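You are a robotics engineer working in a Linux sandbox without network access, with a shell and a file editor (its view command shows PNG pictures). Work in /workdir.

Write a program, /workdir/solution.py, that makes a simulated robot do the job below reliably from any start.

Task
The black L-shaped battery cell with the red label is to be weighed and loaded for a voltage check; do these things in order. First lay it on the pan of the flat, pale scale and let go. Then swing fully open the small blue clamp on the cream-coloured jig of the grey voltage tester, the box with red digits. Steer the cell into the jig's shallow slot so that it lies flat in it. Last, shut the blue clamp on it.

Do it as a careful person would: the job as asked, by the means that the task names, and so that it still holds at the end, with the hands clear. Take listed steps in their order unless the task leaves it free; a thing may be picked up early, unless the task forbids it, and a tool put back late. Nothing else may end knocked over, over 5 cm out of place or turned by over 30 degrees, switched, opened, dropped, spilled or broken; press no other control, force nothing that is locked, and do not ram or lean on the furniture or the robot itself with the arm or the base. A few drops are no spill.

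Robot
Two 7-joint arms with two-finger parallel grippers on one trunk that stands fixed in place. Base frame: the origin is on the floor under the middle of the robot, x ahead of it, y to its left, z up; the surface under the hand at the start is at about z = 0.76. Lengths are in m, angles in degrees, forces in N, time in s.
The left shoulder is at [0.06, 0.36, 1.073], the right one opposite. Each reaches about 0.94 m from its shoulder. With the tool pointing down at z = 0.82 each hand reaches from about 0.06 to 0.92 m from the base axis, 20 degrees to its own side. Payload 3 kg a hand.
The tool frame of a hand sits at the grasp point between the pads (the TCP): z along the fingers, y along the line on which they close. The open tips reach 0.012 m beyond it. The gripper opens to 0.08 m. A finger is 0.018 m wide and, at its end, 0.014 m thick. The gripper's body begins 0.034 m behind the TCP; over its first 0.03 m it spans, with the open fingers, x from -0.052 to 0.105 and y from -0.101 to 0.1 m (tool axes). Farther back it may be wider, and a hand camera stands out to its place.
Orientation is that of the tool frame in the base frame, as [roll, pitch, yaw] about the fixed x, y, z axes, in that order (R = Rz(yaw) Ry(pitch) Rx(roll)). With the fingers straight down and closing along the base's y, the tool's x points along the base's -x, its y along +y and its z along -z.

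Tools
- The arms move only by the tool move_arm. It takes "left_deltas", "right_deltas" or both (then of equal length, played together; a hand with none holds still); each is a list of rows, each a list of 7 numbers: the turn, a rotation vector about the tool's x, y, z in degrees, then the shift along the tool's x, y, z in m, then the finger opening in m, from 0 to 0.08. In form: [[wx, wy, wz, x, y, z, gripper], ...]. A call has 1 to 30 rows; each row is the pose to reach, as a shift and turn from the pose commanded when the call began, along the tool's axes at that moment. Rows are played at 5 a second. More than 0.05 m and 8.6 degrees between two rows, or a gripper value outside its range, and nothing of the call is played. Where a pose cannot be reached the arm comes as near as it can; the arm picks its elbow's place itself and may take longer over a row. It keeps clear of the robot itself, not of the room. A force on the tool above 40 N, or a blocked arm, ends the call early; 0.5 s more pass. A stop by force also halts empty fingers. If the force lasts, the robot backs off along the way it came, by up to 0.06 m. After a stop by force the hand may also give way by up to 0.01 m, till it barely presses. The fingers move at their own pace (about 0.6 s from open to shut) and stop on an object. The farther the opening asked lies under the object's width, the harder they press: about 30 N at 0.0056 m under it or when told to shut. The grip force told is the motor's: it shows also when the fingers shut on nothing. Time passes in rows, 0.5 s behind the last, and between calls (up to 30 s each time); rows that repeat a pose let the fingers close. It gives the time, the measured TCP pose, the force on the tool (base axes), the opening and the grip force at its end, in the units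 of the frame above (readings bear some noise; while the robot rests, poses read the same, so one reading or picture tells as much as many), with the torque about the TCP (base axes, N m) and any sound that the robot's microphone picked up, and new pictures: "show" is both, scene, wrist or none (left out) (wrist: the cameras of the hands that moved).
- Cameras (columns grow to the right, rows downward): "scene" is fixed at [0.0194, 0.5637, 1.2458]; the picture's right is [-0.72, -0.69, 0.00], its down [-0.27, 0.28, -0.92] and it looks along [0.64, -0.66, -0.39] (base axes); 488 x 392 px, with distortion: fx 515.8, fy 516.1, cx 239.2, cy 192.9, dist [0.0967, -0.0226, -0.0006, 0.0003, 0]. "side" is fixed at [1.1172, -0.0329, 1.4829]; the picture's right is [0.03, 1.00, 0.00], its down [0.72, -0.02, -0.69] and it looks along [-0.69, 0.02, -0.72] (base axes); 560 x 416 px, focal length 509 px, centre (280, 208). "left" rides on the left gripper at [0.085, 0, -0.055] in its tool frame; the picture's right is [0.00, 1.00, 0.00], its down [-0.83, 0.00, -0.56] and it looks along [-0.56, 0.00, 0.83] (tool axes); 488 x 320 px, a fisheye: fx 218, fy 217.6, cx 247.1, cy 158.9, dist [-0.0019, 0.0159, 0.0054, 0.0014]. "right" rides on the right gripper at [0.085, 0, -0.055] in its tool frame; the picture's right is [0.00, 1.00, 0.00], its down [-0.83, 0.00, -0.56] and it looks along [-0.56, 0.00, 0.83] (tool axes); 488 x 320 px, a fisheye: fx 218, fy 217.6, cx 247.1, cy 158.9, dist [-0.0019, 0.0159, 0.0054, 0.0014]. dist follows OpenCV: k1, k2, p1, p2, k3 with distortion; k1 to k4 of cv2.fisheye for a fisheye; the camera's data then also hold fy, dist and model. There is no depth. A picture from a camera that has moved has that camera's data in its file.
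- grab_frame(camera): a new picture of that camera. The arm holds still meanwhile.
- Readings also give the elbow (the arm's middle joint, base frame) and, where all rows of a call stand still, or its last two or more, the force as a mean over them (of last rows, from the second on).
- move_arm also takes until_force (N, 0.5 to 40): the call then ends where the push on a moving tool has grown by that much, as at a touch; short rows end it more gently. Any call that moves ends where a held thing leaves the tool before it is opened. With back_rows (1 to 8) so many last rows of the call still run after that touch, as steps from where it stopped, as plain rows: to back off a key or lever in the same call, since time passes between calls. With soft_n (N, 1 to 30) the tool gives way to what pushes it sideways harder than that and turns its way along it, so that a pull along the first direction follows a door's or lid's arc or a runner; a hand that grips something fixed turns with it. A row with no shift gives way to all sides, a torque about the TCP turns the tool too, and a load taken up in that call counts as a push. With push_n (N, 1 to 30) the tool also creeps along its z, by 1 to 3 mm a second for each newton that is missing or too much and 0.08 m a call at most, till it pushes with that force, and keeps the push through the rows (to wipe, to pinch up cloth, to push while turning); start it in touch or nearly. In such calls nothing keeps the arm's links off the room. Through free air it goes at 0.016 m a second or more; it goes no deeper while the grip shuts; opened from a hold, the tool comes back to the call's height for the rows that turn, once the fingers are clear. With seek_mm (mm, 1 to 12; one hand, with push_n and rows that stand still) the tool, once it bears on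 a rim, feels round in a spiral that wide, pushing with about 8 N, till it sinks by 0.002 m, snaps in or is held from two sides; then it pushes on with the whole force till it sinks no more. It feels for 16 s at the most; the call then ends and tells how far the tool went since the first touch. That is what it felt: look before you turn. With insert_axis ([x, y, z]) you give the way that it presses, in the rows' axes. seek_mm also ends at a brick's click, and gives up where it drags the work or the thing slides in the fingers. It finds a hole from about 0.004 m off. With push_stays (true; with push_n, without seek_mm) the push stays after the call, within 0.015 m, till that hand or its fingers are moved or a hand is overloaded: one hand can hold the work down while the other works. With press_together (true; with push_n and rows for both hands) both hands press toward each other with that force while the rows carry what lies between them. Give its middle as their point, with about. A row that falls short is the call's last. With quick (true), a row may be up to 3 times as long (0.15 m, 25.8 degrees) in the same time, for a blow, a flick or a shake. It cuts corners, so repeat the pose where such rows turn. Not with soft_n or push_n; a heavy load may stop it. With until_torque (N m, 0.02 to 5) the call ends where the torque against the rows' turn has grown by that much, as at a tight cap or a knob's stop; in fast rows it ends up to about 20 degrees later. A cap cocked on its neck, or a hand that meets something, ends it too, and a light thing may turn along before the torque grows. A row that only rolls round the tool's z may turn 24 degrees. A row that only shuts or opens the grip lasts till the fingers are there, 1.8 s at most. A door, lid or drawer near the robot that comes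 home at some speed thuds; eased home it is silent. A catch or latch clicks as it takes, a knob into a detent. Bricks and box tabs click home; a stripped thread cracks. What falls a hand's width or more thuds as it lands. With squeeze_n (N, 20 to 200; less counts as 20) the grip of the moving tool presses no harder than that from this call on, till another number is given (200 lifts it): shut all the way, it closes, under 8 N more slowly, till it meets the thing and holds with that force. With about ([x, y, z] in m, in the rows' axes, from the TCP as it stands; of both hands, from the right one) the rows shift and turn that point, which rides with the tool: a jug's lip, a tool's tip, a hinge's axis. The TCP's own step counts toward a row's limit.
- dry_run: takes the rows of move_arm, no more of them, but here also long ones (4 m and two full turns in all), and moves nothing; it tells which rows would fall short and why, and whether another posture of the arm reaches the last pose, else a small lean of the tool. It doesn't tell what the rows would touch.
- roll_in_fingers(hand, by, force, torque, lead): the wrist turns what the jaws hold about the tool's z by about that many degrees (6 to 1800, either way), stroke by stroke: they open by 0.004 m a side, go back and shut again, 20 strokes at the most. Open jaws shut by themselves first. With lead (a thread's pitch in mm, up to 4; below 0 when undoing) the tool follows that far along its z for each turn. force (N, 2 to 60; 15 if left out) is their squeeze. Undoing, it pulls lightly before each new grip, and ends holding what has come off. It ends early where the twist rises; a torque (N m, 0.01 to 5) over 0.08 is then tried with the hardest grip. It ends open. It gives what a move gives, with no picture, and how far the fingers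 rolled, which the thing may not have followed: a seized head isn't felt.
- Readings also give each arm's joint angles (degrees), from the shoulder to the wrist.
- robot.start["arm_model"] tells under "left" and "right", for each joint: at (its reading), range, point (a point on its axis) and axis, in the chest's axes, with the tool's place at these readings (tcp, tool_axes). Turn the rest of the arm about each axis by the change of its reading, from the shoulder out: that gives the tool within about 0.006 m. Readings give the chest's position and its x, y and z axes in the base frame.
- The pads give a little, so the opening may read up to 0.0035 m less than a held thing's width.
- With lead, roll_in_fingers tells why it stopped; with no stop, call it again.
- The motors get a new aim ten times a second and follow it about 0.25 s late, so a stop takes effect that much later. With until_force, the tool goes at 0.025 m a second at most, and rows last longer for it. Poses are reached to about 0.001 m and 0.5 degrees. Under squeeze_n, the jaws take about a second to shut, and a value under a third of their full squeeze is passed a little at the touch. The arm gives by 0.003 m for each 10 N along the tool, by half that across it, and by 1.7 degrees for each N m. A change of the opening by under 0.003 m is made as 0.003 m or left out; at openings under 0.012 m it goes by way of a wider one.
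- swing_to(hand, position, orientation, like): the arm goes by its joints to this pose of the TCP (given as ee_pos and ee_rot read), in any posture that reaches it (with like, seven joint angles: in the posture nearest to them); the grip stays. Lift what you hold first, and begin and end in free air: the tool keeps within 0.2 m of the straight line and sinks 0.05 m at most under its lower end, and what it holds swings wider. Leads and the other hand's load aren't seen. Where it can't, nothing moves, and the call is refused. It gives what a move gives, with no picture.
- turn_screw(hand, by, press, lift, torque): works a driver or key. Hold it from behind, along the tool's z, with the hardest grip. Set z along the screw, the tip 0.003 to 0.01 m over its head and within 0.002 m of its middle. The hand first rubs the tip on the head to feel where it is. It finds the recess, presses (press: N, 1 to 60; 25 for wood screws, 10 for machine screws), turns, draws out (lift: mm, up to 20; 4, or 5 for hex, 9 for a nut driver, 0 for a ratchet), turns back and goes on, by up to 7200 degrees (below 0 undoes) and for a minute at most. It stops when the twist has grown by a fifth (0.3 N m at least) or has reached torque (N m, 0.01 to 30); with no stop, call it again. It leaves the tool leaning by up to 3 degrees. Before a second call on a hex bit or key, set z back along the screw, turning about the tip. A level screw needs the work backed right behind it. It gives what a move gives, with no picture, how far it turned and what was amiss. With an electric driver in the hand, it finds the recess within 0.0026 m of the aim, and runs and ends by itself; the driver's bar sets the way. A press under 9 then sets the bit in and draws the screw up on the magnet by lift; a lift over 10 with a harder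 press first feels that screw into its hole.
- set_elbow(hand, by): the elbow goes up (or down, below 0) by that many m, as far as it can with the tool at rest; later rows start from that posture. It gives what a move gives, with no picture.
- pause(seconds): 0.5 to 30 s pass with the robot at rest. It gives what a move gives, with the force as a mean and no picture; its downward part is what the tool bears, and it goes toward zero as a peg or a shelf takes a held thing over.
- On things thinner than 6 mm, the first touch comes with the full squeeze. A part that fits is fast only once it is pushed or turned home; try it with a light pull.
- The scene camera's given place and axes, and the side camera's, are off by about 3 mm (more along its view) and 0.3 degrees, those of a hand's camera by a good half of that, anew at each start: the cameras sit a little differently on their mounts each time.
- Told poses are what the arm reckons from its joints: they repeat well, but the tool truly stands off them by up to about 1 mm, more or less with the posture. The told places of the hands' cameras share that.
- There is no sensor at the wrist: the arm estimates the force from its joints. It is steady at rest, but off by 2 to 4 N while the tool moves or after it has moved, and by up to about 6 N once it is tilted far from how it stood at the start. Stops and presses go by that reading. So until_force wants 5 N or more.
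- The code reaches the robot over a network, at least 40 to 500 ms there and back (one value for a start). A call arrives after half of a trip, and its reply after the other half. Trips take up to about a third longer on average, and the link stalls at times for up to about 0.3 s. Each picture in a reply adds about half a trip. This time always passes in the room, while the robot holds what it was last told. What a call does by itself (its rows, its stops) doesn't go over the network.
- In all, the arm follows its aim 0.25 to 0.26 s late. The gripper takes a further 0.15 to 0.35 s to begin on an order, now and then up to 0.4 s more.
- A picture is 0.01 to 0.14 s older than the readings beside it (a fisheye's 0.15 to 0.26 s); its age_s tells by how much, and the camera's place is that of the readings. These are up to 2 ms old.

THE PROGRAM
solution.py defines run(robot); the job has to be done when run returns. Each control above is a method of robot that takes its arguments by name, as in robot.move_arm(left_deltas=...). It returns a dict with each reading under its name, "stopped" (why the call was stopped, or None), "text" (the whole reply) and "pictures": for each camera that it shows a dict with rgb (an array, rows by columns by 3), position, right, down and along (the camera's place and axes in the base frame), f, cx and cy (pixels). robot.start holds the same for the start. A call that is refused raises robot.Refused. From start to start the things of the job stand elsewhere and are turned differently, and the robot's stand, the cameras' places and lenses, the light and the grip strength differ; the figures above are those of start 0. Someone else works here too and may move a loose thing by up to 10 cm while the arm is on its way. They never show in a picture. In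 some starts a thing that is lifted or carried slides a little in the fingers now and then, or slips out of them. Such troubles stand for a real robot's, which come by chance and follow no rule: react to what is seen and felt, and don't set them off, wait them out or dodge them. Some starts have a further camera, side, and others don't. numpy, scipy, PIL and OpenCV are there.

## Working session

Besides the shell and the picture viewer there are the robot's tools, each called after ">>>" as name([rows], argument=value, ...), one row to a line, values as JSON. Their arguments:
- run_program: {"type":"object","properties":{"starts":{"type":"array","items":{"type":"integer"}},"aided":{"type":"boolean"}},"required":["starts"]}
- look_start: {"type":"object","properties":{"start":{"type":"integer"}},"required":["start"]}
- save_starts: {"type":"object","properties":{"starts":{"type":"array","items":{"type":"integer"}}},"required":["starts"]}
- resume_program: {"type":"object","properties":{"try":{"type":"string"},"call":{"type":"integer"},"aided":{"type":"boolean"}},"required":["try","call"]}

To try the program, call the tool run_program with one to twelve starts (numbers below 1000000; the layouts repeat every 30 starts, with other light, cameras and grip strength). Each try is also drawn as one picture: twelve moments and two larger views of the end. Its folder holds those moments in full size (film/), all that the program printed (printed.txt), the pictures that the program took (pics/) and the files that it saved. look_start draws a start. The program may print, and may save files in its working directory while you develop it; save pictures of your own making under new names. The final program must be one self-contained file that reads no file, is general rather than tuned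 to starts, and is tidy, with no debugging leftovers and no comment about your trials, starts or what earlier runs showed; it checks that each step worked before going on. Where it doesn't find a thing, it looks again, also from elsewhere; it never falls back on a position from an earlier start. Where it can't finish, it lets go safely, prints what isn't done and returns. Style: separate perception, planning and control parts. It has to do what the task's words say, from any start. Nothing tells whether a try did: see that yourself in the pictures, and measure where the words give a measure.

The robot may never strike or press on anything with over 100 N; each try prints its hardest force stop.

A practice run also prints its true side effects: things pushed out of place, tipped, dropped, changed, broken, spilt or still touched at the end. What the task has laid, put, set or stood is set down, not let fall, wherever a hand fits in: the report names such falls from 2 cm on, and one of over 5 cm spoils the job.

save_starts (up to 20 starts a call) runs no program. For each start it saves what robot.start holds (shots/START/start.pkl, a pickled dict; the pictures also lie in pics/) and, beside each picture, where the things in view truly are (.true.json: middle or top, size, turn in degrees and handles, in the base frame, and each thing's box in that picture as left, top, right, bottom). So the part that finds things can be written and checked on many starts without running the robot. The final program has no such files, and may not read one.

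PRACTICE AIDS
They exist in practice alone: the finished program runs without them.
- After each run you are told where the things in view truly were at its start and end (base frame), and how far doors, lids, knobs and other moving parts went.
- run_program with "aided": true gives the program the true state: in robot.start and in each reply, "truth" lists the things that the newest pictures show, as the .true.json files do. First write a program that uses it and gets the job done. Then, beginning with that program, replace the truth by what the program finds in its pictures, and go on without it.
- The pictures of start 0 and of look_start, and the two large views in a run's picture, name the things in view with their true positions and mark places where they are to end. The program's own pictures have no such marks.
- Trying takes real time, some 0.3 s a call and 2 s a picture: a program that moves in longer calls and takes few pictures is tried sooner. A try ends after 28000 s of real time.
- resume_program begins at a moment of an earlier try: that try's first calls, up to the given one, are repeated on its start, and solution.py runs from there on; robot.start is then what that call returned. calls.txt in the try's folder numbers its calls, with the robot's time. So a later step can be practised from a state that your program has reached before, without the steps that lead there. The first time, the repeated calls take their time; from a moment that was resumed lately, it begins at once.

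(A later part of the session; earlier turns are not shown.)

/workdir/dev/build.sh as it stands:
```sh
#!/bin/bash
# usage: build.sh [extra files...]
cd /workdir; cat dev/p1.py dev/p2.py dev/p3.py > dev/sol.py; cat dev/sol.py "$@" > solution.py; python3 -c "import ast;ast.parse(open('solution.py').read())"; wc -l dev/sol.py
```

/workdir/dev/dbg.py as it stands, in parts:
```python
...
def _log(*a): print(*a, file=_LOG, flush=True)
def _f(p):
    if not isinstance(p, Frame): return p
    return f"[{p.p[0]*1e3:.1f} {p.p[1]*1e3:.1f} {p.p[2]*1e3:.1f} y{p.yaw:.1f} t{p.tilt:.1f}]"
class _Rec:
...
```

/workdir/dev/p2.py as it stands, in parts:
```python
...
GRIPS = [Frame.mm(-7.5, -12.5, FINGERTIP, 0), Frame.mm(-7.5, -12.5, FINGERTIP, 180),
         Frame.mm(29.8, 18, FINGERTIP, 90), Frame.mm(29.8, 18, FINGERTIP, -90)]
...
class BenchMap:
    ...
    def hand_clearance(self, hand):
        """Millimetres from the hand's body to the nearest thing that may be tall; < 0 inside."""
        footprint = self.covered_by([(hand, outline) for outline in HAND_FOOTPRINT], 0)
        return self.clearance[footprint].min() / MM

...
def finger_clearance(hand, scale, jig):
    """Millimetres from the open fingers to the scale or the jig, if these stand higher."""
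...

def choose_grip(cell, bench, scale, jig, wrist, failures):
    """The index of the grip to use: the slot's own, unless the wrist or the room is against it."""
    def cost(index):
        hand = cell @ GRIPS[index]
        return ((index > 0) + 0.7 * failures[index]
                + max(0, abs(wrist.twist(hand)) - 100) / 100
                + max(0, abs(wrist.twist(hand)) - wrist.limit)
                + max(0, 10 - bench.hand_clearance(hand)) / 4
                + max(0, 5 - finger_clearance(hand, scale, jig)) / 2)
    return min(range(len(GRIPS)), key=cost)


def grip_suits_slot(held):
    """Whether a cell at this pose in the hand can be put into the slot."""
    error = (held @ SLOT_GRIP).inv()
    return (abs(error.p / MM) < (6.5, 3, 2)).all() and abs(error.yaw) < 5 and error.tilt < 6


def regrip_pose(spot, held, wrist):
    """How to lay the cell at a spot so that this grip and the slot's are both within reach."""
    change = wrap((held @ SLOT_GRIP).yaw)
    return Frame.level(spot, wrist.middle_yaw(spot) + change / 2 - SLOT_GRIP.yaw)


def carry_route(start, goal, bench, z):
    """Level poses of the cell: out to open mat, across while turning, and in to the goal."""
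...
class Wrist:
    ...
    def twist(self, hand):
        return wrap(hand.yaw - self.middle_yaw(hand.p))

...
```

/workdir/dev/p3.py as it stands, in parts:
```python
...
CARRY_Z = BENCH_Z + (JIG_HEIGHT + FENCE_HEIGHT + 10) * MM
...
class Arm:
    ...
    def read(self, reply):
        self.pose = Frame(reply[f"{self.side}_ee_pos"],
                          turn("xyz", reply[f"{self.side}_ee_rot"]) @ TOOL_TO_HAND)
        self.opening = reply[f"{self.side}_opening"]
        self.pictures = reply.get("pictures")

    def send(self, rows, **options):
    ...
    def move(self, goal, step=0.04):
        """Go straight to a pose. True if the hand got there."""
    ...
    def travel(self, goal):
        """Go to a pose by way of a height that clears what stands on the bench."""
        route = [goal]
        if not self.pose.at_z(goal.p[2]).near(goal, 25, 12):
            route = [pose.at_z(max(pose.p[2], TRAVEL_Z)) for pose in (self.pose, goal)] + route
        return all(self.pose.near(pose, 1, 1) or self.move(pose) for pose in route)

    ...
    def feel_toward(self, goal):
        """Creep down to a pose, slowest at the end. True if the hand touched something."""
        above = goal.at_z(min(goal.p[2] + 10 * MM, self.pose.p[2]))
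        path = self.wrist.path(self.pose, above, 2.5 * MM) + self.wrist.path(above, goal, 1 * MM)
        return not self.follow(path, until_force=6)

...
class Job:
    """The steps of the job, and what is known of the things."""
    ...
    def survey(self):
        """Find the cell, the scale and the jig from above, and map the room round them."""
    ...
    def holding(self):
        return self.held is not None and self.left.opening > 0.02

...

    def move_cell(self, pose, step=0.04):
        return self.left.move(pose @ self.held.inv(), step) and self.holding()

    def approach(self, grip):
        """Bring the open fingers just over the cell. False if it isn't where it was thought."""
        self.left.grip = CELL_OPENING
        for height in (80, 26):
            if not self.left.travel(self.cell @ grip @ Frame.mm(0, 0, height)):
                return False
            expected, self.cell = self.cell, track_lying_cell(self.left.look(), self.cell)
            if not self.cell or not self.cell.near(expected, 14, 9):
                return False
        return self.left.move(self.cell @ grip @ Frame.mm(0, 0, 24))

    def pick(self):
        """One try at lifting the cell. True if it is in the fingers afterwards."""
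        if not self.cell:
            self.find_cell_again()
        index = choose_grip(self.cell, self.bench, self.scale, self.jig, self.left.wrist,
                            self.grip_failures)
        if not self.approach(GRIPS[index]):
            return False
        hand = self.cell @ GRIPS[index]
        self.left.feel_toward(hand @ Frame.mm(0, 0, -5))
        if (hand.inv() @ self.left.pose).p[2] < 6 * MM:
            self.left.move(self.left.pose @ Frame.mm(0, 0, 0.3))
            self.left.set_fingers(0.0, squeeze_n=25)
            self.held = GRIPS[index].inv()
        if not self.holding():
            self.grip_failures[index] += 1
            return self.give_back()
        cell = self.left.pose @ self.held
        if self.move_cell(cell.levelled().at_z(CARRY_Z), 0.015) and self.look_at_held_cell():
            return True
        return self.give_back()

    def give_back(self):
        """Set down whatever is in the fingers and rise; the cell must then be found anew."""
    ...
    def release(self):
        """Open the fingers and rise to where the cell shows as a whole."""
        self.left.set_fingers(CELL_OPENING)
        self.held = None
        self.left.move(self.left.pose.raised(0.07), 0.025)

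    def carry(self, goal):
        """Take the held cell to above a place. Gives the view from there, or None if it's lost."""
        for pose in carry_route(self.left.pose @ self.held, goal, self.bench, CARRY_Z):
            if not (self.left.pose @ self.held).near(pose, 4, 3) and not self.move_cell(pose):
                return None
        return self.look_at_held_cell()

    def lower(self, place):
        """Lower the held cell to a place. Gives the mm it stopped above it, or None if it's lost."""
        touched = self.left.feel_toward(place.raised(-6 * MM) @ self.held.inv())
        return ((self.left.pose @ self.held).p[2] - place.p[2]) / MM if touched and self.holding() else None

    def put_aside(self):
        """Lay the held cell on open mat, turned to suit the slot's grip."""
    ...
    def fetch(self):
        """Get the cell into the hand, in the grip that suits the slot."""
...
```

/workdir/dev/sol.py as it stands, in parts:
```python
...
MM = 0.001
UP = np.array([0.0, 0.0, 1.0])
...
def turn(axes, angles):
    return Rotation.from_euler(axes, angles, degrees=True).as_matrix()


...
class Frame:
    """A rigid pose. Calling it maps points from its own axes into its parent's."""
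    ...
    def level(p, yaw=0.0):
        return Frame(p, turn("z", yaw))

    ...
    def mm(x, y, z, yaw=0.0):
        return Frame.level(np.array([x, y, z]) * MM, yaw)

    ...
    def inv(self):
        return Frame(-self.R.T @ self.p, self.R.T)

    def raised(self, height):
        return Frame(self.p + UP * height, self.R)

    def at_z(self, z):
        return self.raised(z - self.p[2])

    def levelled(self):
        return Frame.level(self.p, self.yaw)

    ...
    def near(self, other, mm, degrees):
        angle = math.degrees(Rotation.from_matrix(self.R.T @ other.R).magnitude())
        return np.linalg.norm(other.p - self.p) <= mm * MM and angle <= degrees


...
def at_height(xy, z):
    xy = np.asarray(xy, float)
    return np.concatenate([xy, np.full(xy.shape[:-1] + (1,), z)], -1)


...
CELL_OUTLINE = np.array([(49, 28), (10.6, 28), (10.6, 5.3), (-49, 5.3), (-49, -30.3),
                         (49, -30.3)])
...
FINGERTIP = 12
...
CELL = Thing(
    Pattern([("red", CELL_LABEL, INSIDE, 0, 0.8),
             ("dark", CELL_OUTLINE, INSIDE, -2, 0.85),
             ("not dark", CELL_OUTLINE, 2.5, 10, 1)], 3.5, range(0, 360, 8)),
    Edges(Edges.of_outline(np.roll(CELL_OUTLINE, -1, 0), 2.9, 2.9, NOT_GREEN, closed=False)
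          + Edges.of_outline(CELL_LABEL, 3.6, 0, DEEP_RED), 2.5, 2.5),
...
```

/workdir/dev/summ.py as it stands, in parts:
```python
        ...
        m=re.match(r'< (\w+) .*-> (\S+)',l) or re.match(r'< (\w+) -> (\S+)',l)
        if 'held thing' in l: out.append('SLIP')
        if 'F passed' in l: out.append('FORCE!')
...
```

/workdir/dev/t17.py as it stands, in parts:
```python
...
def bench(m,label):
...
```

View /workdir/runs/009_start9/film.png

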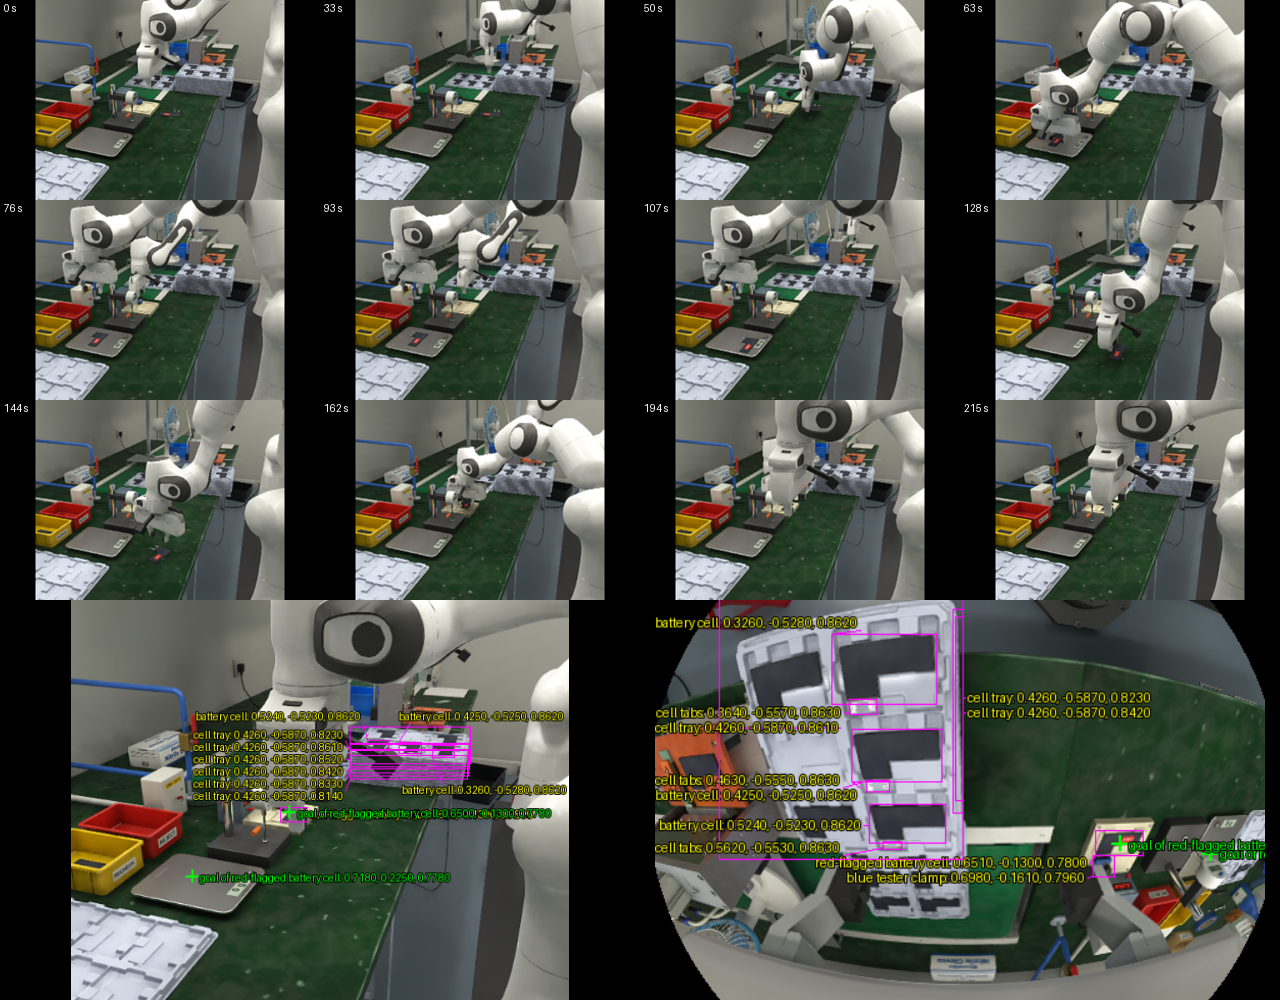

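```bash
cd /workdir; f() { sed -e "s/{'until_force': 6}/UF/" -e 's/  */ /g' -e 's/ q \[[^]]*\]//' -e 's/ (0\.[0-9]s)//' | cut -c1-190; }; awk '/> try_loading/{p=1} p' runs/009_start7/log.txt | sed -n '1,66p' | f; echo ....; grep -B3 -A6 "held thing" runs/009_start3/log.txt | f | head -24
```

```text
> try_loading
> pick
< choose_grip [766.9 279.9 778.1 y-91.6 t0.0] [749.2 275.0 777.6 y-0.0 t0.0] [700.5 -81.5 778.4 y-0.1 t0.0] -> 0
 #48 t100.0 l n5 g0.046 [754.7 287.9 869.9] [180. -0.1 88.3] F [ 0. 0.2 -0.4] op 0.0461 0.0 
 #49 look left v11 [754.8 288.0 870.0 y-91.7 t0.1] TRUE [0.768, 0.28, 0.78] y-91.0 t0
< track_lying_cell [766.9 279.9 778.1 y-91.6 t0.0] -> [766.9 279.6 778.1 y-91.7 t0.0]
 #50 t102.6 l n3 g0.046 [755.1 287.5 816.4] [180. -0.1 88.3] F [-0.1 1.2 1.2] op 0.0461 0.0 
 #51 look left v12 [755.1 287.6 816.4 y-91.7 t0.1] TRUE [0.768, 0.28, 0.78] y-91.0 t0
< track_lying_cell [766.9 279.6 778.1 y-91.7 t0.0] -> [766.9 279.9 778.4 y-91.6 t0.0]
 #52 t104.9 l n2 g0.046 [754.3 287.4 814.3] [180. -0.1 88.3] F [0.9 1.2 1.5] op 0.0461 0.0 
 #53 t109.2 l n19 g0.046 UF [754.8 288.1 790. ] [180. -0.1 88.8] F [0.2 0.3 1.4] op 0.0461 0.1 row 18 (left hand): F changed by as much as 
 #54 t110.1 l n2 g0.046 [754.9 288.1 790.1] [180. -0.1 88.8] F [0.1 0.3 1.2] op 0.0461 0.0 
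 #55 t112.3 l n5 g0.0 {'squeeze_n': 25} [754.9 288.1 790.1] [180. -0.1 88.8] F [0.5 0.4 1.3] op 0.0351 20.4 
 #56 t113.3 l n2 g0.0 [754.5 288. 803.1] [179.9 -0.1 88.8] F [-0.4 0.7 -1.5] op 0.0351 20.7 
 #57 look left v13 [754.5 288.1 803.1 y-91.2 t0.1] TRUE [0.767, 0.279, 0.793] y-91.0 t0
< track held [766.9 280.4 791.1 y-91.2 t0.1] -> [766.3 279.5 791.9 y-91.3 t0.7]
< pick -> True (1.7s)
< grip_suits_slot [8.4 12.0 -11.2 y-0.1 t0.8] -> True
 #58 t116.2 l n8 g0.0 [613.4 287.7 803.6] [179.8 -0.3 88.9] F [0. 0.5 0.7] op 0.015 0.0 row 4 (left hand): the held thing left the t 
> give_back
 #59 t117.8 l n5 g0.0 [613.8 287.7 803.6] [179.8 -0.3 88.9] F [-0.2 0.3 0.5] op 0.0 0.0 
 #60 t120.1 l n5 g0.046 [613.8 287.7 803.6] [179.8 -0.3 88.9] F [-0.2 0.3 0.5] op 0.0463 0.0 
 #61 t121.5 l n4 g0.046 [613. 287.4 873.7] [179.8 -0.3 88.9] F [0.6 1.5 0.5] op 0.0463 0.1 
< give_back -> False
< try_loading -> False (1.7s)
> try_loading
> pick
> find_cell_again
 #62 t123.1 l n5 g0.08 [613.6 287.4 999.9] [-179.9 -0.1 88.9] F [0.4 0.5 0.2] op 0.08 0.1 
 #63 look left v14 [613.5 287.6 1000.0 y-91.1 t0.1] TRUE [0.706, 0.279, 0.78] y-86.0 t0
< find cell 0.25 -> [704.5 279.6 777.9 y-86.8 t0.0]
< find_cell_again -> None
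< choose_grip [704.5 279.6 777.9 y-86.8 t0.0] [749.2 275.0 777.6 y-0.0 t0.0] [700.5 -81.5 778.4 y-0.1 t0.0] -> 1
 #64 t130.1 l n24 g0.046 [682.5 286.4 999.8] [ 179.9 0. -107.2] F [0.3 1.6 0.9] op 0.046 0.0 
 #65 t131.5 l n4 g0.046 [ 692.2 286.5 1000.2] [-179.9 -0.3 -86.8] F [ 0.1 1.2 -0.4] op 0.046 0.0 
 #66 t133.1 l n5 g0.046 [691.5 287.5 870.3] [179.9 0.2 -86.9] F [0.3 0.4 1.2] op 0.046 0.0 
 #67 look left v15 [691.5 287.4 870.4 y93.1 t0.2] TRUE [0.706, 0.279, 0.78] y-86.0 t0
< track_lying_cell [704.5 279.6 777.9 y-86.8 t0.0] -> [705.0 279.5 778.0 y-86.8 t0.0]
 #68 t135.6 l n3 g0.046 [692.5 285.8 815.4] [-179.7 -0.1 -86.8] F [0.9 1.3 1.2] op 0.046 0.1 
 #69 look left v16 [692.6 285.8 815.6 y93.2 t0.3] TRUE [0.706, 0.279, 0.78] y-86.0 t0
< track_lying_cell [705.0 279.5 778.0 y-86.8 t0.0] -> [705.0 279.7 778.2 y-86.7 t0.0]
 #70 t138.1 l n2 g0.046 [692.4 286.7 814.5] [179.9 -0.2 -86.8] F [0. 0.5 1.4] op 0.046 0.1 
 #71 t142.2 l n19 g0.046 UF [691.6 286.5 790.1] [180. 0.4 -86.9] F [0.3 0.8 2.2] op 0.046 0.1 row 18 (left hand): F changed by as much as 
 #72 t143.2 l n2 g0.046 [691.7 286.5 790.1] [-179.9 0.4 -86.9] F [0.3 0.7 2.2] op 0.046 0.4 
 #73 t145.4 l n5 g0.0 {'squeeze_n': 25} [691.7 286.3 790.3] [-179.9 0.4 -86.9] F [0.8 0.7 1.5] op 0.0351 23.0 
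 #74 t146.3 l n2 g0.0 [691.4 286.5 803.5] [179.7 -0.2 -86.9] F [0. 1. 0.5] op 0.0351 22.6 
 #75 look left v17 [691.4 286.4 803.6 y93.1 t0.4] TRUE [0.705, 0.279, 0.793] y-86.0 t1
< track held [704.2 279.5 791.6 y-86.9 t0.4] -> [703.4 282.2 789.3 y-86.9 t3.1]
< pick -> True (2.5s)
< grip_suits_slot [-4.8 -11.9 -14.3 y-179.9 t2.7] -> False
> put_aside
 #76 t148.6 l n2 g0.0 [690.9 286.3 805.4] [-177.2 0. -86.9] F [-0.6 0.7 -0.1] op 0.0351 22.5 
 #77 t150.3 l n6 g0.0 [497.3 285.1 804.7] [-177.2 0. -86.9] F [ 0.7 1.3 -0.3] op 0.0351 22.3 
 #78 t152.9 l n10 g0.0 [506.4 299.5 805.1] [-177.3 0.4 -143.1] F [0.4 2. 0.4] op 0.0351 22.9 
 #79 look left v18 [506.4 299.4 805.0 y36.4 t2.6] TRUE [0.508, 0.284, 0.795] y-143.0 t3
< track held [510.1 286.6 791.3 y-143.6 t0.3] -> [510.4 286.9 790.9 y-142.8 t0.9]
 #80 t156.2 l n22 g0.0 UF [506.2 298.7 784. ] [-178. -0.1 -144.2] F [ 0.7 -0.1 1.2] op 0.028 0.1 row 9 (left hand): the held thing left the t 
< lower [510.0 286.0 760.0 y-143.6 t0.0] -> 9.852541939677772
 #81 t158.2 l n5 g0.046 [506.2 298.6 784.2] [-178. -0.1 -144.2] F [ 0.6 -0.1 1.4] op 0.0465 0.0 
 #82 t159.6 l n4 g0.046 [505.9 298.9 854.1] [-178. -0.1 -144.2] F [ 0.8 1.3 -0.4] op 0.0465 0.0 
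< put_aside -> None
> pick
< choose_grip [510.0 286.0 760.0 y-143.6 t0.0] [749.2 275.0 777.6 y-0.0 t0.0] [700.5 -81.5 778.4 y-0.1 t0.0] -> 0
 #83 t161.1 l n5 g0.046 [ 505.5 298.2 1000.2] [-178. -0.1 -144.2] F [0. 1.9 0.5] op 0.0465 0.0 
 #84 t166.5 l n24 g0.046 [ 509.2 300.2 1000.2] [180. 0.1 49.9] F [0.3 1.6 0.5] op 0.0465 0.2 
 #85 t167.7 l n3 g0.046 [509. 301.3 999.8] [-179.9 0. 36.6] F [0.1 0.2 0.4] op 0.0465 0.0 
....
 #23 t60.5 l n19 g0.046 UF [537.3 246.5 772.2] [180. 0. 110.8] F [ 0.1 -0.2 1.4] op 0.0459 0.0 row 16 (left hand): F changed by as much as 
 #24 t61.8 l n2 g0.046 [537.3 246.5 772.2] [180. 0. 110.8] F [ 0.1 -0.2 1.4] op 0.0459 0.1 
 #25 t64.4 l n5 g0.0 {'squeeze_n': 25} [537. 246.1 772.4] [180. 0. 110.8] F [ 0.5 -0.2 0.7] op 0.0352 25.0 
 #26 t66.0 l n4 g0.0 [536.9 246.1 803.4] [179.9 0.1 110.7] F [0.7 0.9 0. ] op 0.0263 0.1 row 4 (left hand): the held thing left the t 
> give_back
 #27 t68.0 l n5 g0.0 [537. 246.1 803.4] [179.9 0.1 110.7] F [0.7 0.7 0. ] op 0.0 22.3 
 #28 t70.4 l n5 g0.046 [537. 246.1 803.4] [179.9 0.1 110.7] F [0.7 0.7 0. ] op 0.0455 0.0 
 #29 t72.1 l n4 g0.046 [536.7 246.4 873.2] [179.9 0.1 110.7] F [-0.2 -0.6 0.3] op 0.0455 0.0 
< give_back -> False
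< pick -> False (1.2s)
--
 #37 t89.2 l n19 g0.046 UF [536.3 244.1 772.2] [-179.9 -0.1 111.2] F [-0.7 0.1 2.4] op 0.0459 0.1 row 17 (left hand): F changed by as much as 
 #38 t90.6 l n2 g0.046 [536.4 244.2 772.2] [-179.9 -0.1 111.2] F [-0.7 0. 2.2] op 0.0459 0.1 
 #39 t93.1 l n5 g0.0 {'squeeze_n': 25} [536.4 244.2 772.2] [-179.8 -0.2 111.2] F [-0.5 0.1 1.9] op 0.0352 24.7 
 #40 t94.7 l n4 g0.0 [536.7 244.2 803.7] [179.4 0.2 111.2] F [-0.5 0.7 -0.4] op 0.0263 0.0 row 4 (left hand): the held thing left the t 
> give_back
 #41 t96.7 l n5 g0.0 [536.6 244.3 803.7] [179.4 0.2 111.2] F [-0.6 0.6 -0.1] op 0.0004 0.0 
 #42 t99.0 l n5 g0.046 [536.6 244.3 803.7] [179.4 0.2 111.2] F [-0.7 0.6 -0.1] op 0.0459 0.1 
 #43 t100.8 l n4 g0.046 [536. 244.6 873.8] [179.4 0.2 111.3] F [ 0. -0.3 0.1] op 0.0459 0.0 
< give_back -> False
< pick -> False (1.9s)
```

```bash
cd /workdir/dev; python3 - <<'EOF'
s=open('p2.py').read()
old=s[s.index('def choose_grip'):s.index('def grip_suits_slot')]
new='''def hand_at(cell, grip, height=0):
    """The hand's pose for a grip, or so many mm short of it; as upright as the cell allows."""
    tips = cell @ grip @ Frame.mm(0, 0, -FINGERTIP)
    across = tips.R[:, 1]
    ahead = np.cross(across, UP) / np.linalg.norm(np.cross(across, UP))
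    upright = Frame(tips.p, np.column_stack([ahead, across, np.cross(ahead, across)]))
    return upright @ Frame.mm(0, 0, FINGERTIP + height)


def choose_grip(cell, bench, scale, jig, wrist, failures):
    """The index of the grip to use: the slot's own, unless the wrist or the room is against it."""
    def cost(index):
        hand = hand_at(cell, GRIPS[index])
        return ((index > 0) + 0.7 * failures[index] + (hand.tilt / 8) ** 2
                + max(0, abs(wrist.twist(hand)) - 100) / 100
                + max(0, abs(wrist.twist(hand)) - wrist.limit)
                + max(0, 10 - bench.hand_clearance(hand)) / 4
                + max(0, 5 - finger_clearance(hand, scale, jig)) / 2)
    return min(range(len(GRIPS)), key=cost)


'''
s=s.replace(old,new)
s=s.replace('''def regrip_pose(''','''def hand_for(place, held):
    """The hand's pose that brings the held cell to a level place.

    In any grip but the slot's the hand stays upright, and the cell's lowest corner counts.
    """
    hand = place @ held.inv()
    if grip_suits_slot(held):
        return hand
    cell = hand.levelled() @ held
    lowest = cell(at_height(CELL_OUTLINE, 0) * MM)[:, 2].min()
    return Frame.level(hand.p + place.p - cell.at_z(lowest).p, hand.yaw)


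def regrip_pose(''')
open('p2.py','w').write(s)

s=open('p3.py').read()
s=s.replace('''        self.opening = reply[f"{self.side}_opening"]
''','''        self.opening = reply[f"{self.side}_opening"]
        self.squeeze = reply[f"{self.side}_grasp_force"]
''')
s=s.replace('''        above = goal.at_z(min(goal.p[2] + 10 * MM, self.pose.p[2]))
        path = self.wrist.path(self.pose, above, 2.5 * MM) + self.wrist.path(above, goal, 1 * MM)
''','''        back = self.pose.p - goal.p
        close = Frame(goal.p + back * 10 * MM / max(np.linalg.norm(back), 10 * MM), goal.R)
        path = self.wrist.path(self.pose, close, 2.5 * MM) + self.wrist.path(close, goal, 1 * MM)
''').replace('Creep down to a pose','Creep toward a pose')
s=s.replace('return self.held is not None and self.left.opening > 0.02','return self.held is not None and self.left.opening > 0.02 and self.left.squeeze > 5')
s=s.replace('''    def move_cell(self, pose, step=0.04):
        return self.left.move(pose @ self.held.inv(), step) and self.holding()
''','''    def move_cell(self, place, step=0.04):
        return self.left.move(hand_for(place, self.held), step) and self.holding()
''')
s=s.replace('self.left.travel(self.cell @ grip @ Frame.mm(0, 0, height))','self.left.travel(hand_at(self.cell, grip, height))')
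s=s.replace('self.left.move(self.cell @ grip @ Frame.mm(0, 0, 24))','self.left.move(hand_at(self.cell, grip, 24))')
s=s.replace('''        hand = self.cell @ GRIPS[index]
        self.left.feel_toward(hand @ Frame.mm(0, 0, -5))
        if (hand.inv() @ self.left.pose).p[2] < 6 * MM:
''','''        self.left.feel_toward(hand_at(self.cell, GRIPS[index], -5))
        if self.left.pose.p[2] < hand_at(self.cell, GRIPS[index], 6).p[2]:
''').replace('self.held = GRIPS[index].inv()','self.held = self.left.pose.inv() @ self.cell')
s=s.replace('''        cell = self.left.pose @ self.held
        if self.move_cell(cell.levelled().at_z(CARRY_Z), 0.015) and''','''        if self.move_cell(self.cell.levelled().at_z(CARRY_Z), 0.015) and''')
s=s.replace('''        for pose in carry_route(self.left.pose @ self.held, goal, self.bench, CARRY_Z):
            if not (self.left.pose @ self.held).near(pose, 4, 3) and not self.move_cell(pose):
''','''        for place in carry_route(self.left.pose @ self.held, goal, self.bench, CARRY_Z):
            if not (self.left.pose.near(hand_for(place, self.held), 4, 3) or self.move_cell(place)):
''')
s=s.replace('''        touched = self.left.feel_toward(place.raised(-6 * MM) @ self.held.inv())
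        return ((self.left.pose @ self.held).p[2] - place.p[2]) / MM if touched and self.holding() else None
''','''        hand = hand_for(place, self.held)
        if self.left.feel_toward(hand.raised(-6 * MM)) and self.holding():
            return (self.left.pose.p[2] - hand.p[2]) / MM
        return None
''')
open('p3.py','w').write(s)
EOF
cat > lean.py <<'EOF'


# ---- leaning test harness ----
def _true_cell():
    t = _T['red-flagged battery cell']
    R = turn('y', -t['tilt']) @ turn('z', t['yaw'])
    return Frame(np.array(t['centre']) - R @ np.array([0, 0, 0.002]), R)
_tlc, _find = track_lying_cell, find
def track_lying_cell(view, guess):
    p = _tlc(view, guess); t = _true_cell()
    if not p or not p.near(t, 7, 9): _log('!! vision', _f(p), 'truth', _f(t)); return t
    return p
def find(thing, views, *a):
    p = _find(thing, views, *a)
    if thing is CELL and a and not (p and p.near(_true_cell().levelled(), 25, 12)): _log('!! find', _f(p), 'truth', _f(_true_cell())); return _true_cell().levelled()
    return p
def _lean(job, cases):
    job.survey()
    for st, e, yaw in cases:
        job.fetch()
        station, edge = (job.scale, -110) if st == 's' else (job.jig, -51.9)
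        place = station @ Frame.mm(edge - e, 0, 0, yaw)
        if not job.carry(place): job.give_back(); continue
        _log('== DROP', st, e, yaw)
        job.release(); job.cell = None
    job.fetch(); job.put_aside()
def run(robot):
    r = _Rec(robot); job = Job(r)
    k = int(robot.start['right_ee_pos'][0] * 1e4) % 2
    cases = [[('s', 0, -90), ('s', 10, -90), ('s', 20, -90), ('s', 32, -90), ('j', 5, -90), ('j', 24, -90)],
             [('j', -2, -90), ('j', 14, -90), ('j', -14, -90), ('s', 15, -30), ('s', 26, -90), ('s', 30, 0)]]
    try: _lean(job, cases[0] if robot.start['left_ee_pos'][0] == 0.4991 else cases[1])
    except Failure as e: print('failed', e)
    finally: _pk.dump(_VIEWS, open('views.pkl', 'wb'))
EOF
cd ..; dev/build.sh dev/dbg.py dev/lean.py
```

```text
1031 dev/sol.py
```

>>> run_program(starts=[0,1], aided=true)

```text
start 0: the program ran to its end; ended at 441 s after 225 calls; force stops 0; side effects: none; picture: runs/010_start0/film.png
truly, at the start (base frame, m): red-flagged battery cell middle [0.5, -0.006, 0.762], turned -119.0 degrees; small steel-top scale pan top [0.718, 0.225, 0.778], turned -90.0 degrees; blue tester clamp middle [0.698, -0.161, 0.796], turned to -0.0 degrees (shut 0.0, open 62.0); tester jig top [0.65, -0.13, 0.778], turned -90.0 degrees; gauge zero key middle [0.62, 0.05, 0.921], slid to -0.0 (shut 0.0, open 0.002); orange gauge lifter middle [0.638, 0.075, 0.828], slid to -0.0 (shut 0.0, open 0.02); small steel-top scale tare button middle [0.614, 0.17, 0.779], slid to -0.0 (shut 0.0, open 0.002); thickness gauge middle [0.675, 0.05, 0.855], turned -90.0 degrees; battery cell middle [0.524, -0.523, 0.862], turned -89.0 degrees; cell tabs middle [0.562, -0.553, 0.863], turned to 17.4 degrees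 (shut 0.0, open 20.0); cell tabs middle [0.518, -0.051, 0.762], turned to -0.0 degrees (shut 0.0, open 20.0); small steel-top scale middle [0.7, 0.225, 0.769], turned -90.0 degrees; cell tabs middle [0.463, -0.555, 0.863], turned to 17.4 degrees (shut 0.0, open 20.0); battery cell middle [0.425, -0.525, 0.862], turned -88.0 degrees; battery cell middle [0.666, -0.515, 0.767], turned -88.0 degrees; tester power switch middle [0.737, -0.078, 0.801], turned to 22.0 degrees (shut -22.0, open 22.0)
truly, at the end (base frame, m): red-flagged battery cell middle [0.447, -0.107, 0.762], turned -95.0 degrees; small steel-top scale pan top [0.718, 0.225, 0.778], turned -90.0 degrees; blue tester clamp middle [0.698, -0.161, 0.796], turned to -0.0 degrees (shut 0.0, open 62.0); tester jig top [0.65, -0.13, 0.778], turned -90.0 degrees; cell tabs middle [0.482, -0.14, 0.762], turned to -0.1 degrees (shut 0.0, open 20.0); battery cell middle [0.425, -0.525, 0.862], turned -88.0 degrees; battery cell middle [0.326, -0.528, 0.862], turned -89.0 degrees; cell tabs middle [0.364, -0.557, 0.863], turned to 17.4 degrees (shut 0.0, open 20.0); cell tabs middle [0.463, -0.555, 0.863], turned to 17.4 degrees (shut 0.0, open 20.0); cell tray middle [0.426, -0.587, 0.861], turned -89.0 degrees; orange gauge lifter middle [0.638, 0.075, 0.828], slid to -0.0 (shut 0.0, open 0.02); cell tray middle [0.426, -0.587, 0.852], turned -89.0 degrees; battery cell middle [0.524, -0.523, 0.862], turned -89.0 degrees; cell tray middle [0.426, -0.587, 0.842], turned -89.0 degrees; thickness gauge middle [0.675, 0.05, 0.855], turned -90.0 degrees; cell tray middle [0.426, -0.587, 0.833], turned -89.0 degrees
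truly, parts that move: blue tester clamp turns from 0 (shut) to 62 (open) degrees: -0 at the start, -0 to -0 on the way, -0 at the end; gauge zero key slides from 0 (shut) to 2 (open) mm: -0 at the start, -0 to -0 on the way, -0 at the end; orange gauge lifter slides from 0 (shut) to 20 (open) mm: -0 at the start, -0 to -0 on the way, -0 at the end; small steel-top scale tare button slides from 0 (shut) to 2 (open) mm: -0 at the start, -0 to -0 on the way, -0 at the end; cell tabs turns from 0 (shut) to 20 (open) degrees: 17.4 at the start, 17.4 to 17.4 on the way, 17.4 at the end; cell tabs turns from 0 (shut) to 20 (open) degrees: -0 at the start, -0 to -0 on the way, -0 at the end; cell tabs turns from 0 (shut) to 20 (open) degrees: 17.4 at the start, 17.4 to 17.4 on the way, 17.4 at the end; tester power switch turns from -22 (shut) to 22 (open) degrees: 22 at the start, 22 to 22 on the way, 22 at the end

start 1: the program ran to its end; ended at 583 s after 263 calls; force stops 0; side effects: none; picture: runs/010_start1/film.png
truly, at the start (base frame, m): red-flagged battery cell middle [0.415, 0.045, 0.762], turned -76.0 degrees; small steel-top scale pan top [0.718, 0.275, 0.778], turned -90.0 degrees; blue tester clamp middle [0.698, -0.111, 0.796], turned to -0.0 degrees (shut 0.0, open 62.0); tester jig top [0.65, -0.08, 0.778], turned -90.0 degrees; gauge zero key middle [0.62, 0.1, 0.921], slid to -0.0 (shut 0.0, open 0.002); small steel-top scale tare button middle [0.614, 0.22, 0.779], slid to -0.0 (shut 0.0, open 0.002); small steel-top scale middle [0.7, 0.275, 0.769], turned -90.0 degrees; orange gauge lifter middle [0.638, 0.125, 0.828], slid to -0.0 (shut 0.0, open 0.02); thickness gauge middle [0.675, 0.1, 0.855], turned -90.0 degrees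; battery cell middle [0.524, -0.473, 0.862], turned -89.0 degrees; cell tabs middle [0.562, -0.503, 0.863], turned to 17.4 degrees (shut 0.0, open 20.0); cell tabs middle [0.463, -0.505, 0.863], turned to 17.4 degrees (shut 0.0, open 20.0); cell tray middle [0.755, 0.525, 0.766], turned -90.0 degrees; battery cell middle [0.425, -0.475, 0.862], turned -88.0 degrees; battery cell middle [0.666, -0.465, 0.767], turned -88.0 degrees; cell tray middle [0.426, -0.537, 0.861], turned -89.0 degrees
truly, at the end (base frame, m): red-flagged battery cell middle [0.446, 0.262, 0.762], turned -59.0 degrees; small steel-top scale pan top [0.718, 0.275, 0.778], turned -90.0 degrees; blue tester clamp middle [0.698, -0.111, 0.796], turned to -0.0 degrees (shut 0.0, open 62.0); tester jig top [0.65, -0.08, 0.778], turned -90.0 degrees; small steel-top scale tare button middle [0.614, 0.22, 0.779], slid to -0.0 (shut 0.0, open 0.002); battery cell middle [0.425, -0.475, 0.862], turned -88.0 degrees; cell tabs middle [0.364, -0.507, 0.863], turned to 17.4 degrees (shut 0.0, open 20.0); battery cell middle [0.326, -0.478, 0.862], turned -89.0 degrees; cell tabs middle [0.463, -0.505, 0.863], turned to 17.4 degrees (shut 0.0, open 20.0); cell tray middle [0.426, -0.537, 0.861], turned -89.0 degrees; cell tray middle [0.426, -0.537, 0.852], turned -89.0 degrees; orange gauge lifter middle [0.638, 0.125, 0.828], slid to -0.0 (shut 0.0, open 0.02); cell tray middle [0.426, -0.537, 0.842], turned -89.0 degrees; battery cell middle [0.524, -0.473, 0.862], turned -89.0 degrees; gauge zero key middle [0.62, 0.1, 0.921], slid to -0.0 (shut 0.0, open 0.002); cell tray middle [0.426, -0.537, 0.833], turned -89.0 degrees
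truly, parts that move: blue tester clamp turns from 0 (shut) to 62 (open) degrees: -0 at the start, -0 to -0 on the way, -0 at the end; gauge zero key slides from 0 (shut) to 2 (open) mm: -0 at the start, -0 to -0 on the way, -0 at the end; small steel-top scale tare button slides from 0 (shut) to 2 (open) mm: -0 at the start, -0 to -0 on the way, -0 at the end; orange gauge lifter slides from 0 (shut) to 20 (open) mm: -0 at the start, -0 to -0 on the way, -0 at the end; cell tabs turns from 0 (shut) to 20 (open) degrees: 17.4 at the start, 17.4 to 17.4 on the way, 17.4 at the end; cell tabs turns from 0 (shut) to 20 (open) degrees: 17.4 at the start, 17.4 to 17.4 on the way, 17.4 at the end; cell tabs turns from 0 (shut) to 20 (open) degrees: 17.4 at the start, 17.4 to 17.4 on the way, 17.4 at the end; cell tabs turns from 0 (shut) to 20 (open) degrees: -0 at the start, -0 to -0 on the way, -0 at the end
```

```bash
cd /workdir; sed -i "s/        if 'held thing' in l/        if l.startswith('=='): out.append('\\\\n  '+l)\n        if l.startswith('!!'): out.append('\\\\n      '+l+' ')\n        if 'held thing' in l/" dev/summ.py; python3 dev/summ.py runs/010_*; for r in 0 1; do grep -A6 DROP runs/010_start$r/log.txt | grep -o "look.*"; done
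```

```text
010_start0 SURVEY g0 pick- g0 pick+ 
  == DROP s 0 -90 refind g0 pick- g2 unsuit pick+ unsuit aside unsuit unsuit unsuit unsuit unsuit unsuit unsuit low-0.1 g0 pick+ 
  == DROP s 10 -90 refind g0 
      !! vision [577.2 219.2 764.7 y-90.5 t25.3] truth [577.8 223.0 772.2 y-91.0 t24.0]  pick- g2 unsuit pick+ unsuit aside unsuit unsuit unsuit unsuit unsuit unsuit unsuit low-0.8 g0 pick+ 
  == DROP s 20 -90 refind g0 
      !! vision [569.2 221.7 762.5 y-87.7 t21.6] truth [569.7 226.0 771.1 y-88.0 t21.0]  pick- g2 unsuit pick+ unsuit aside unsuit unsuit unsuit unsuit unsuit unsuit unsuit low-2.1 g0 pick+ 
  == DROP s 32 -90 refind g0 
      !! vision [558.4 223.0 759.9 y-90.6 t0.0] truth [557.5 224.0 768.1 y-91.0 t15.0]  pick- g2 
      !! vision [551.2 222.4 776.5 y-89.1 t0.0] truth [557.5 224.0 768.1 y-91.0 t15.0]  unsuit pick+ unsuit aside unsuit unsuit unsuit unsuit unsuit unsuit unsuit low-1.1 g0 pick+ <['left hand out of reach, approached as far as the arm can: row 9 (row> <['left hand out of reach, approached as far as the arm can: row 1 (row> <['left hand out of reach, approached as far as the arm can: row 1 (row> giveback refind g0 pick+ <['left hand out of reach, approached as far as the arm can: row 1 (row> <['left hand out of reach, approached as far as the arm can: row 1 (row> <['left hand out of reach, approached as far as the arm can: row 1 (row> giveback refind g0 pick+ aside low-0.7
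010_start1 SURVEY g0 pick+ 
  == DROP j -2 -90 refind g0 pick- g2 unsuit pick+ unsuit aside unsuit unsuit unsuit unsuit unsuit unsuit unsuit lowNONE giveback refind g0 pick+ 
  == DROP j 14 -90 refind g0 pick- g2 unsuit pick+ unsuit aside unsuit unsuit unsuit unsuit unsuit unsuit unsuit lowNONE giveback refind g0 pick+ 
  == DROP j -14 -90 refind g0 
      !! vision [579.2 -87.1 763.1 y-100.8 t20.6] truth [580.7 -83.0 771.1 y-101.0 t21.0]  pick- g2 unsuit pick+ unsuit aside unsuit unsuit unsuit unsuit unsuit unsuit unsuit low-1.7 g0 pick+ 
  == DROP s 15 -30 refind g0 pick- g0 unsuit pick+ unsuit aside unsuit unsuit unsuit unsuit unsuit unsuit unsuit low-1.9 g0 pick+ 
  == DROP s 26 -90 refind g0 
      !! vision [561.3 269.6 761.9 y-92.6 t18.3] truth [563.6 274.0 769.1 y-93.0 t18.0]  pick- g2 
      !! vision [556.5 271.0 777.1 y-92.7 t0.0] truth [563.6 274.0 769.1 y-93.0 t18.0]  unsuit pick+ unsuit aside unsuit unsuit unsuit unsuit unsuit unsuit unsuit low-3.2 g0 pick+ 
  == DROP s 30 0 refind g0 pick- g0 unsuit pick+ unsuit aside unsuit unsuit unsuit unsuit unsuit unsuit unsuit low0.25 g0 pick+ aside low-0.0
look left v10 [576.9 231.6 999.8 y-90.1 t0.3] TRUE [0.581, 0.223, 0.775] y-93.0 t26
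look left v20 [566.3 233.0 1000.0 y-90.7 t0.2] TRUE [0.577, 0.223, 0.774] y-91.0 t24
look left v30 [556.2 233.5 1000.0 y-90.0 t0.1] TRUE [0.569, 0.226, 0.773] y-88.0 t21
look left v40 [543.7 232.0 999.9 y-90.2 t0.3] TRUE [0.557, 0.224, 0.77] y-91.0 t15
look left v8 [585.8 -74.0 1000.0 y-90.2 t0.2] TRUE [0.592, -0.083, 0.777] y-91.0 t29
look left v19 [569.9 -73.8 1000.2 y-90.7 t0.2] TRUE [0.585, -0.08, 0.774] y-90.0 t24
look left v30 [598.2 -73.9 999.0 y-90.0 t0.3] TRUE [0.58, -0.083, 0.773] y-101.0 t21
look left v40 [559.6 267.5 1000.2 y-29.9 t0.2] TRUE [0.572, 0.275, 0.776] y-31.0 t14
look left v50 [548.8 281.9 1000.9 y-90.1 t0.1] TRUE [0.563, 0.274, 0.771] y-93.0 t18
look left v60 [549.3 262.7 1000.4 y-0.1 t0.2] TRUE [0.557, 0.275, 0.773] y0.0 t13
```

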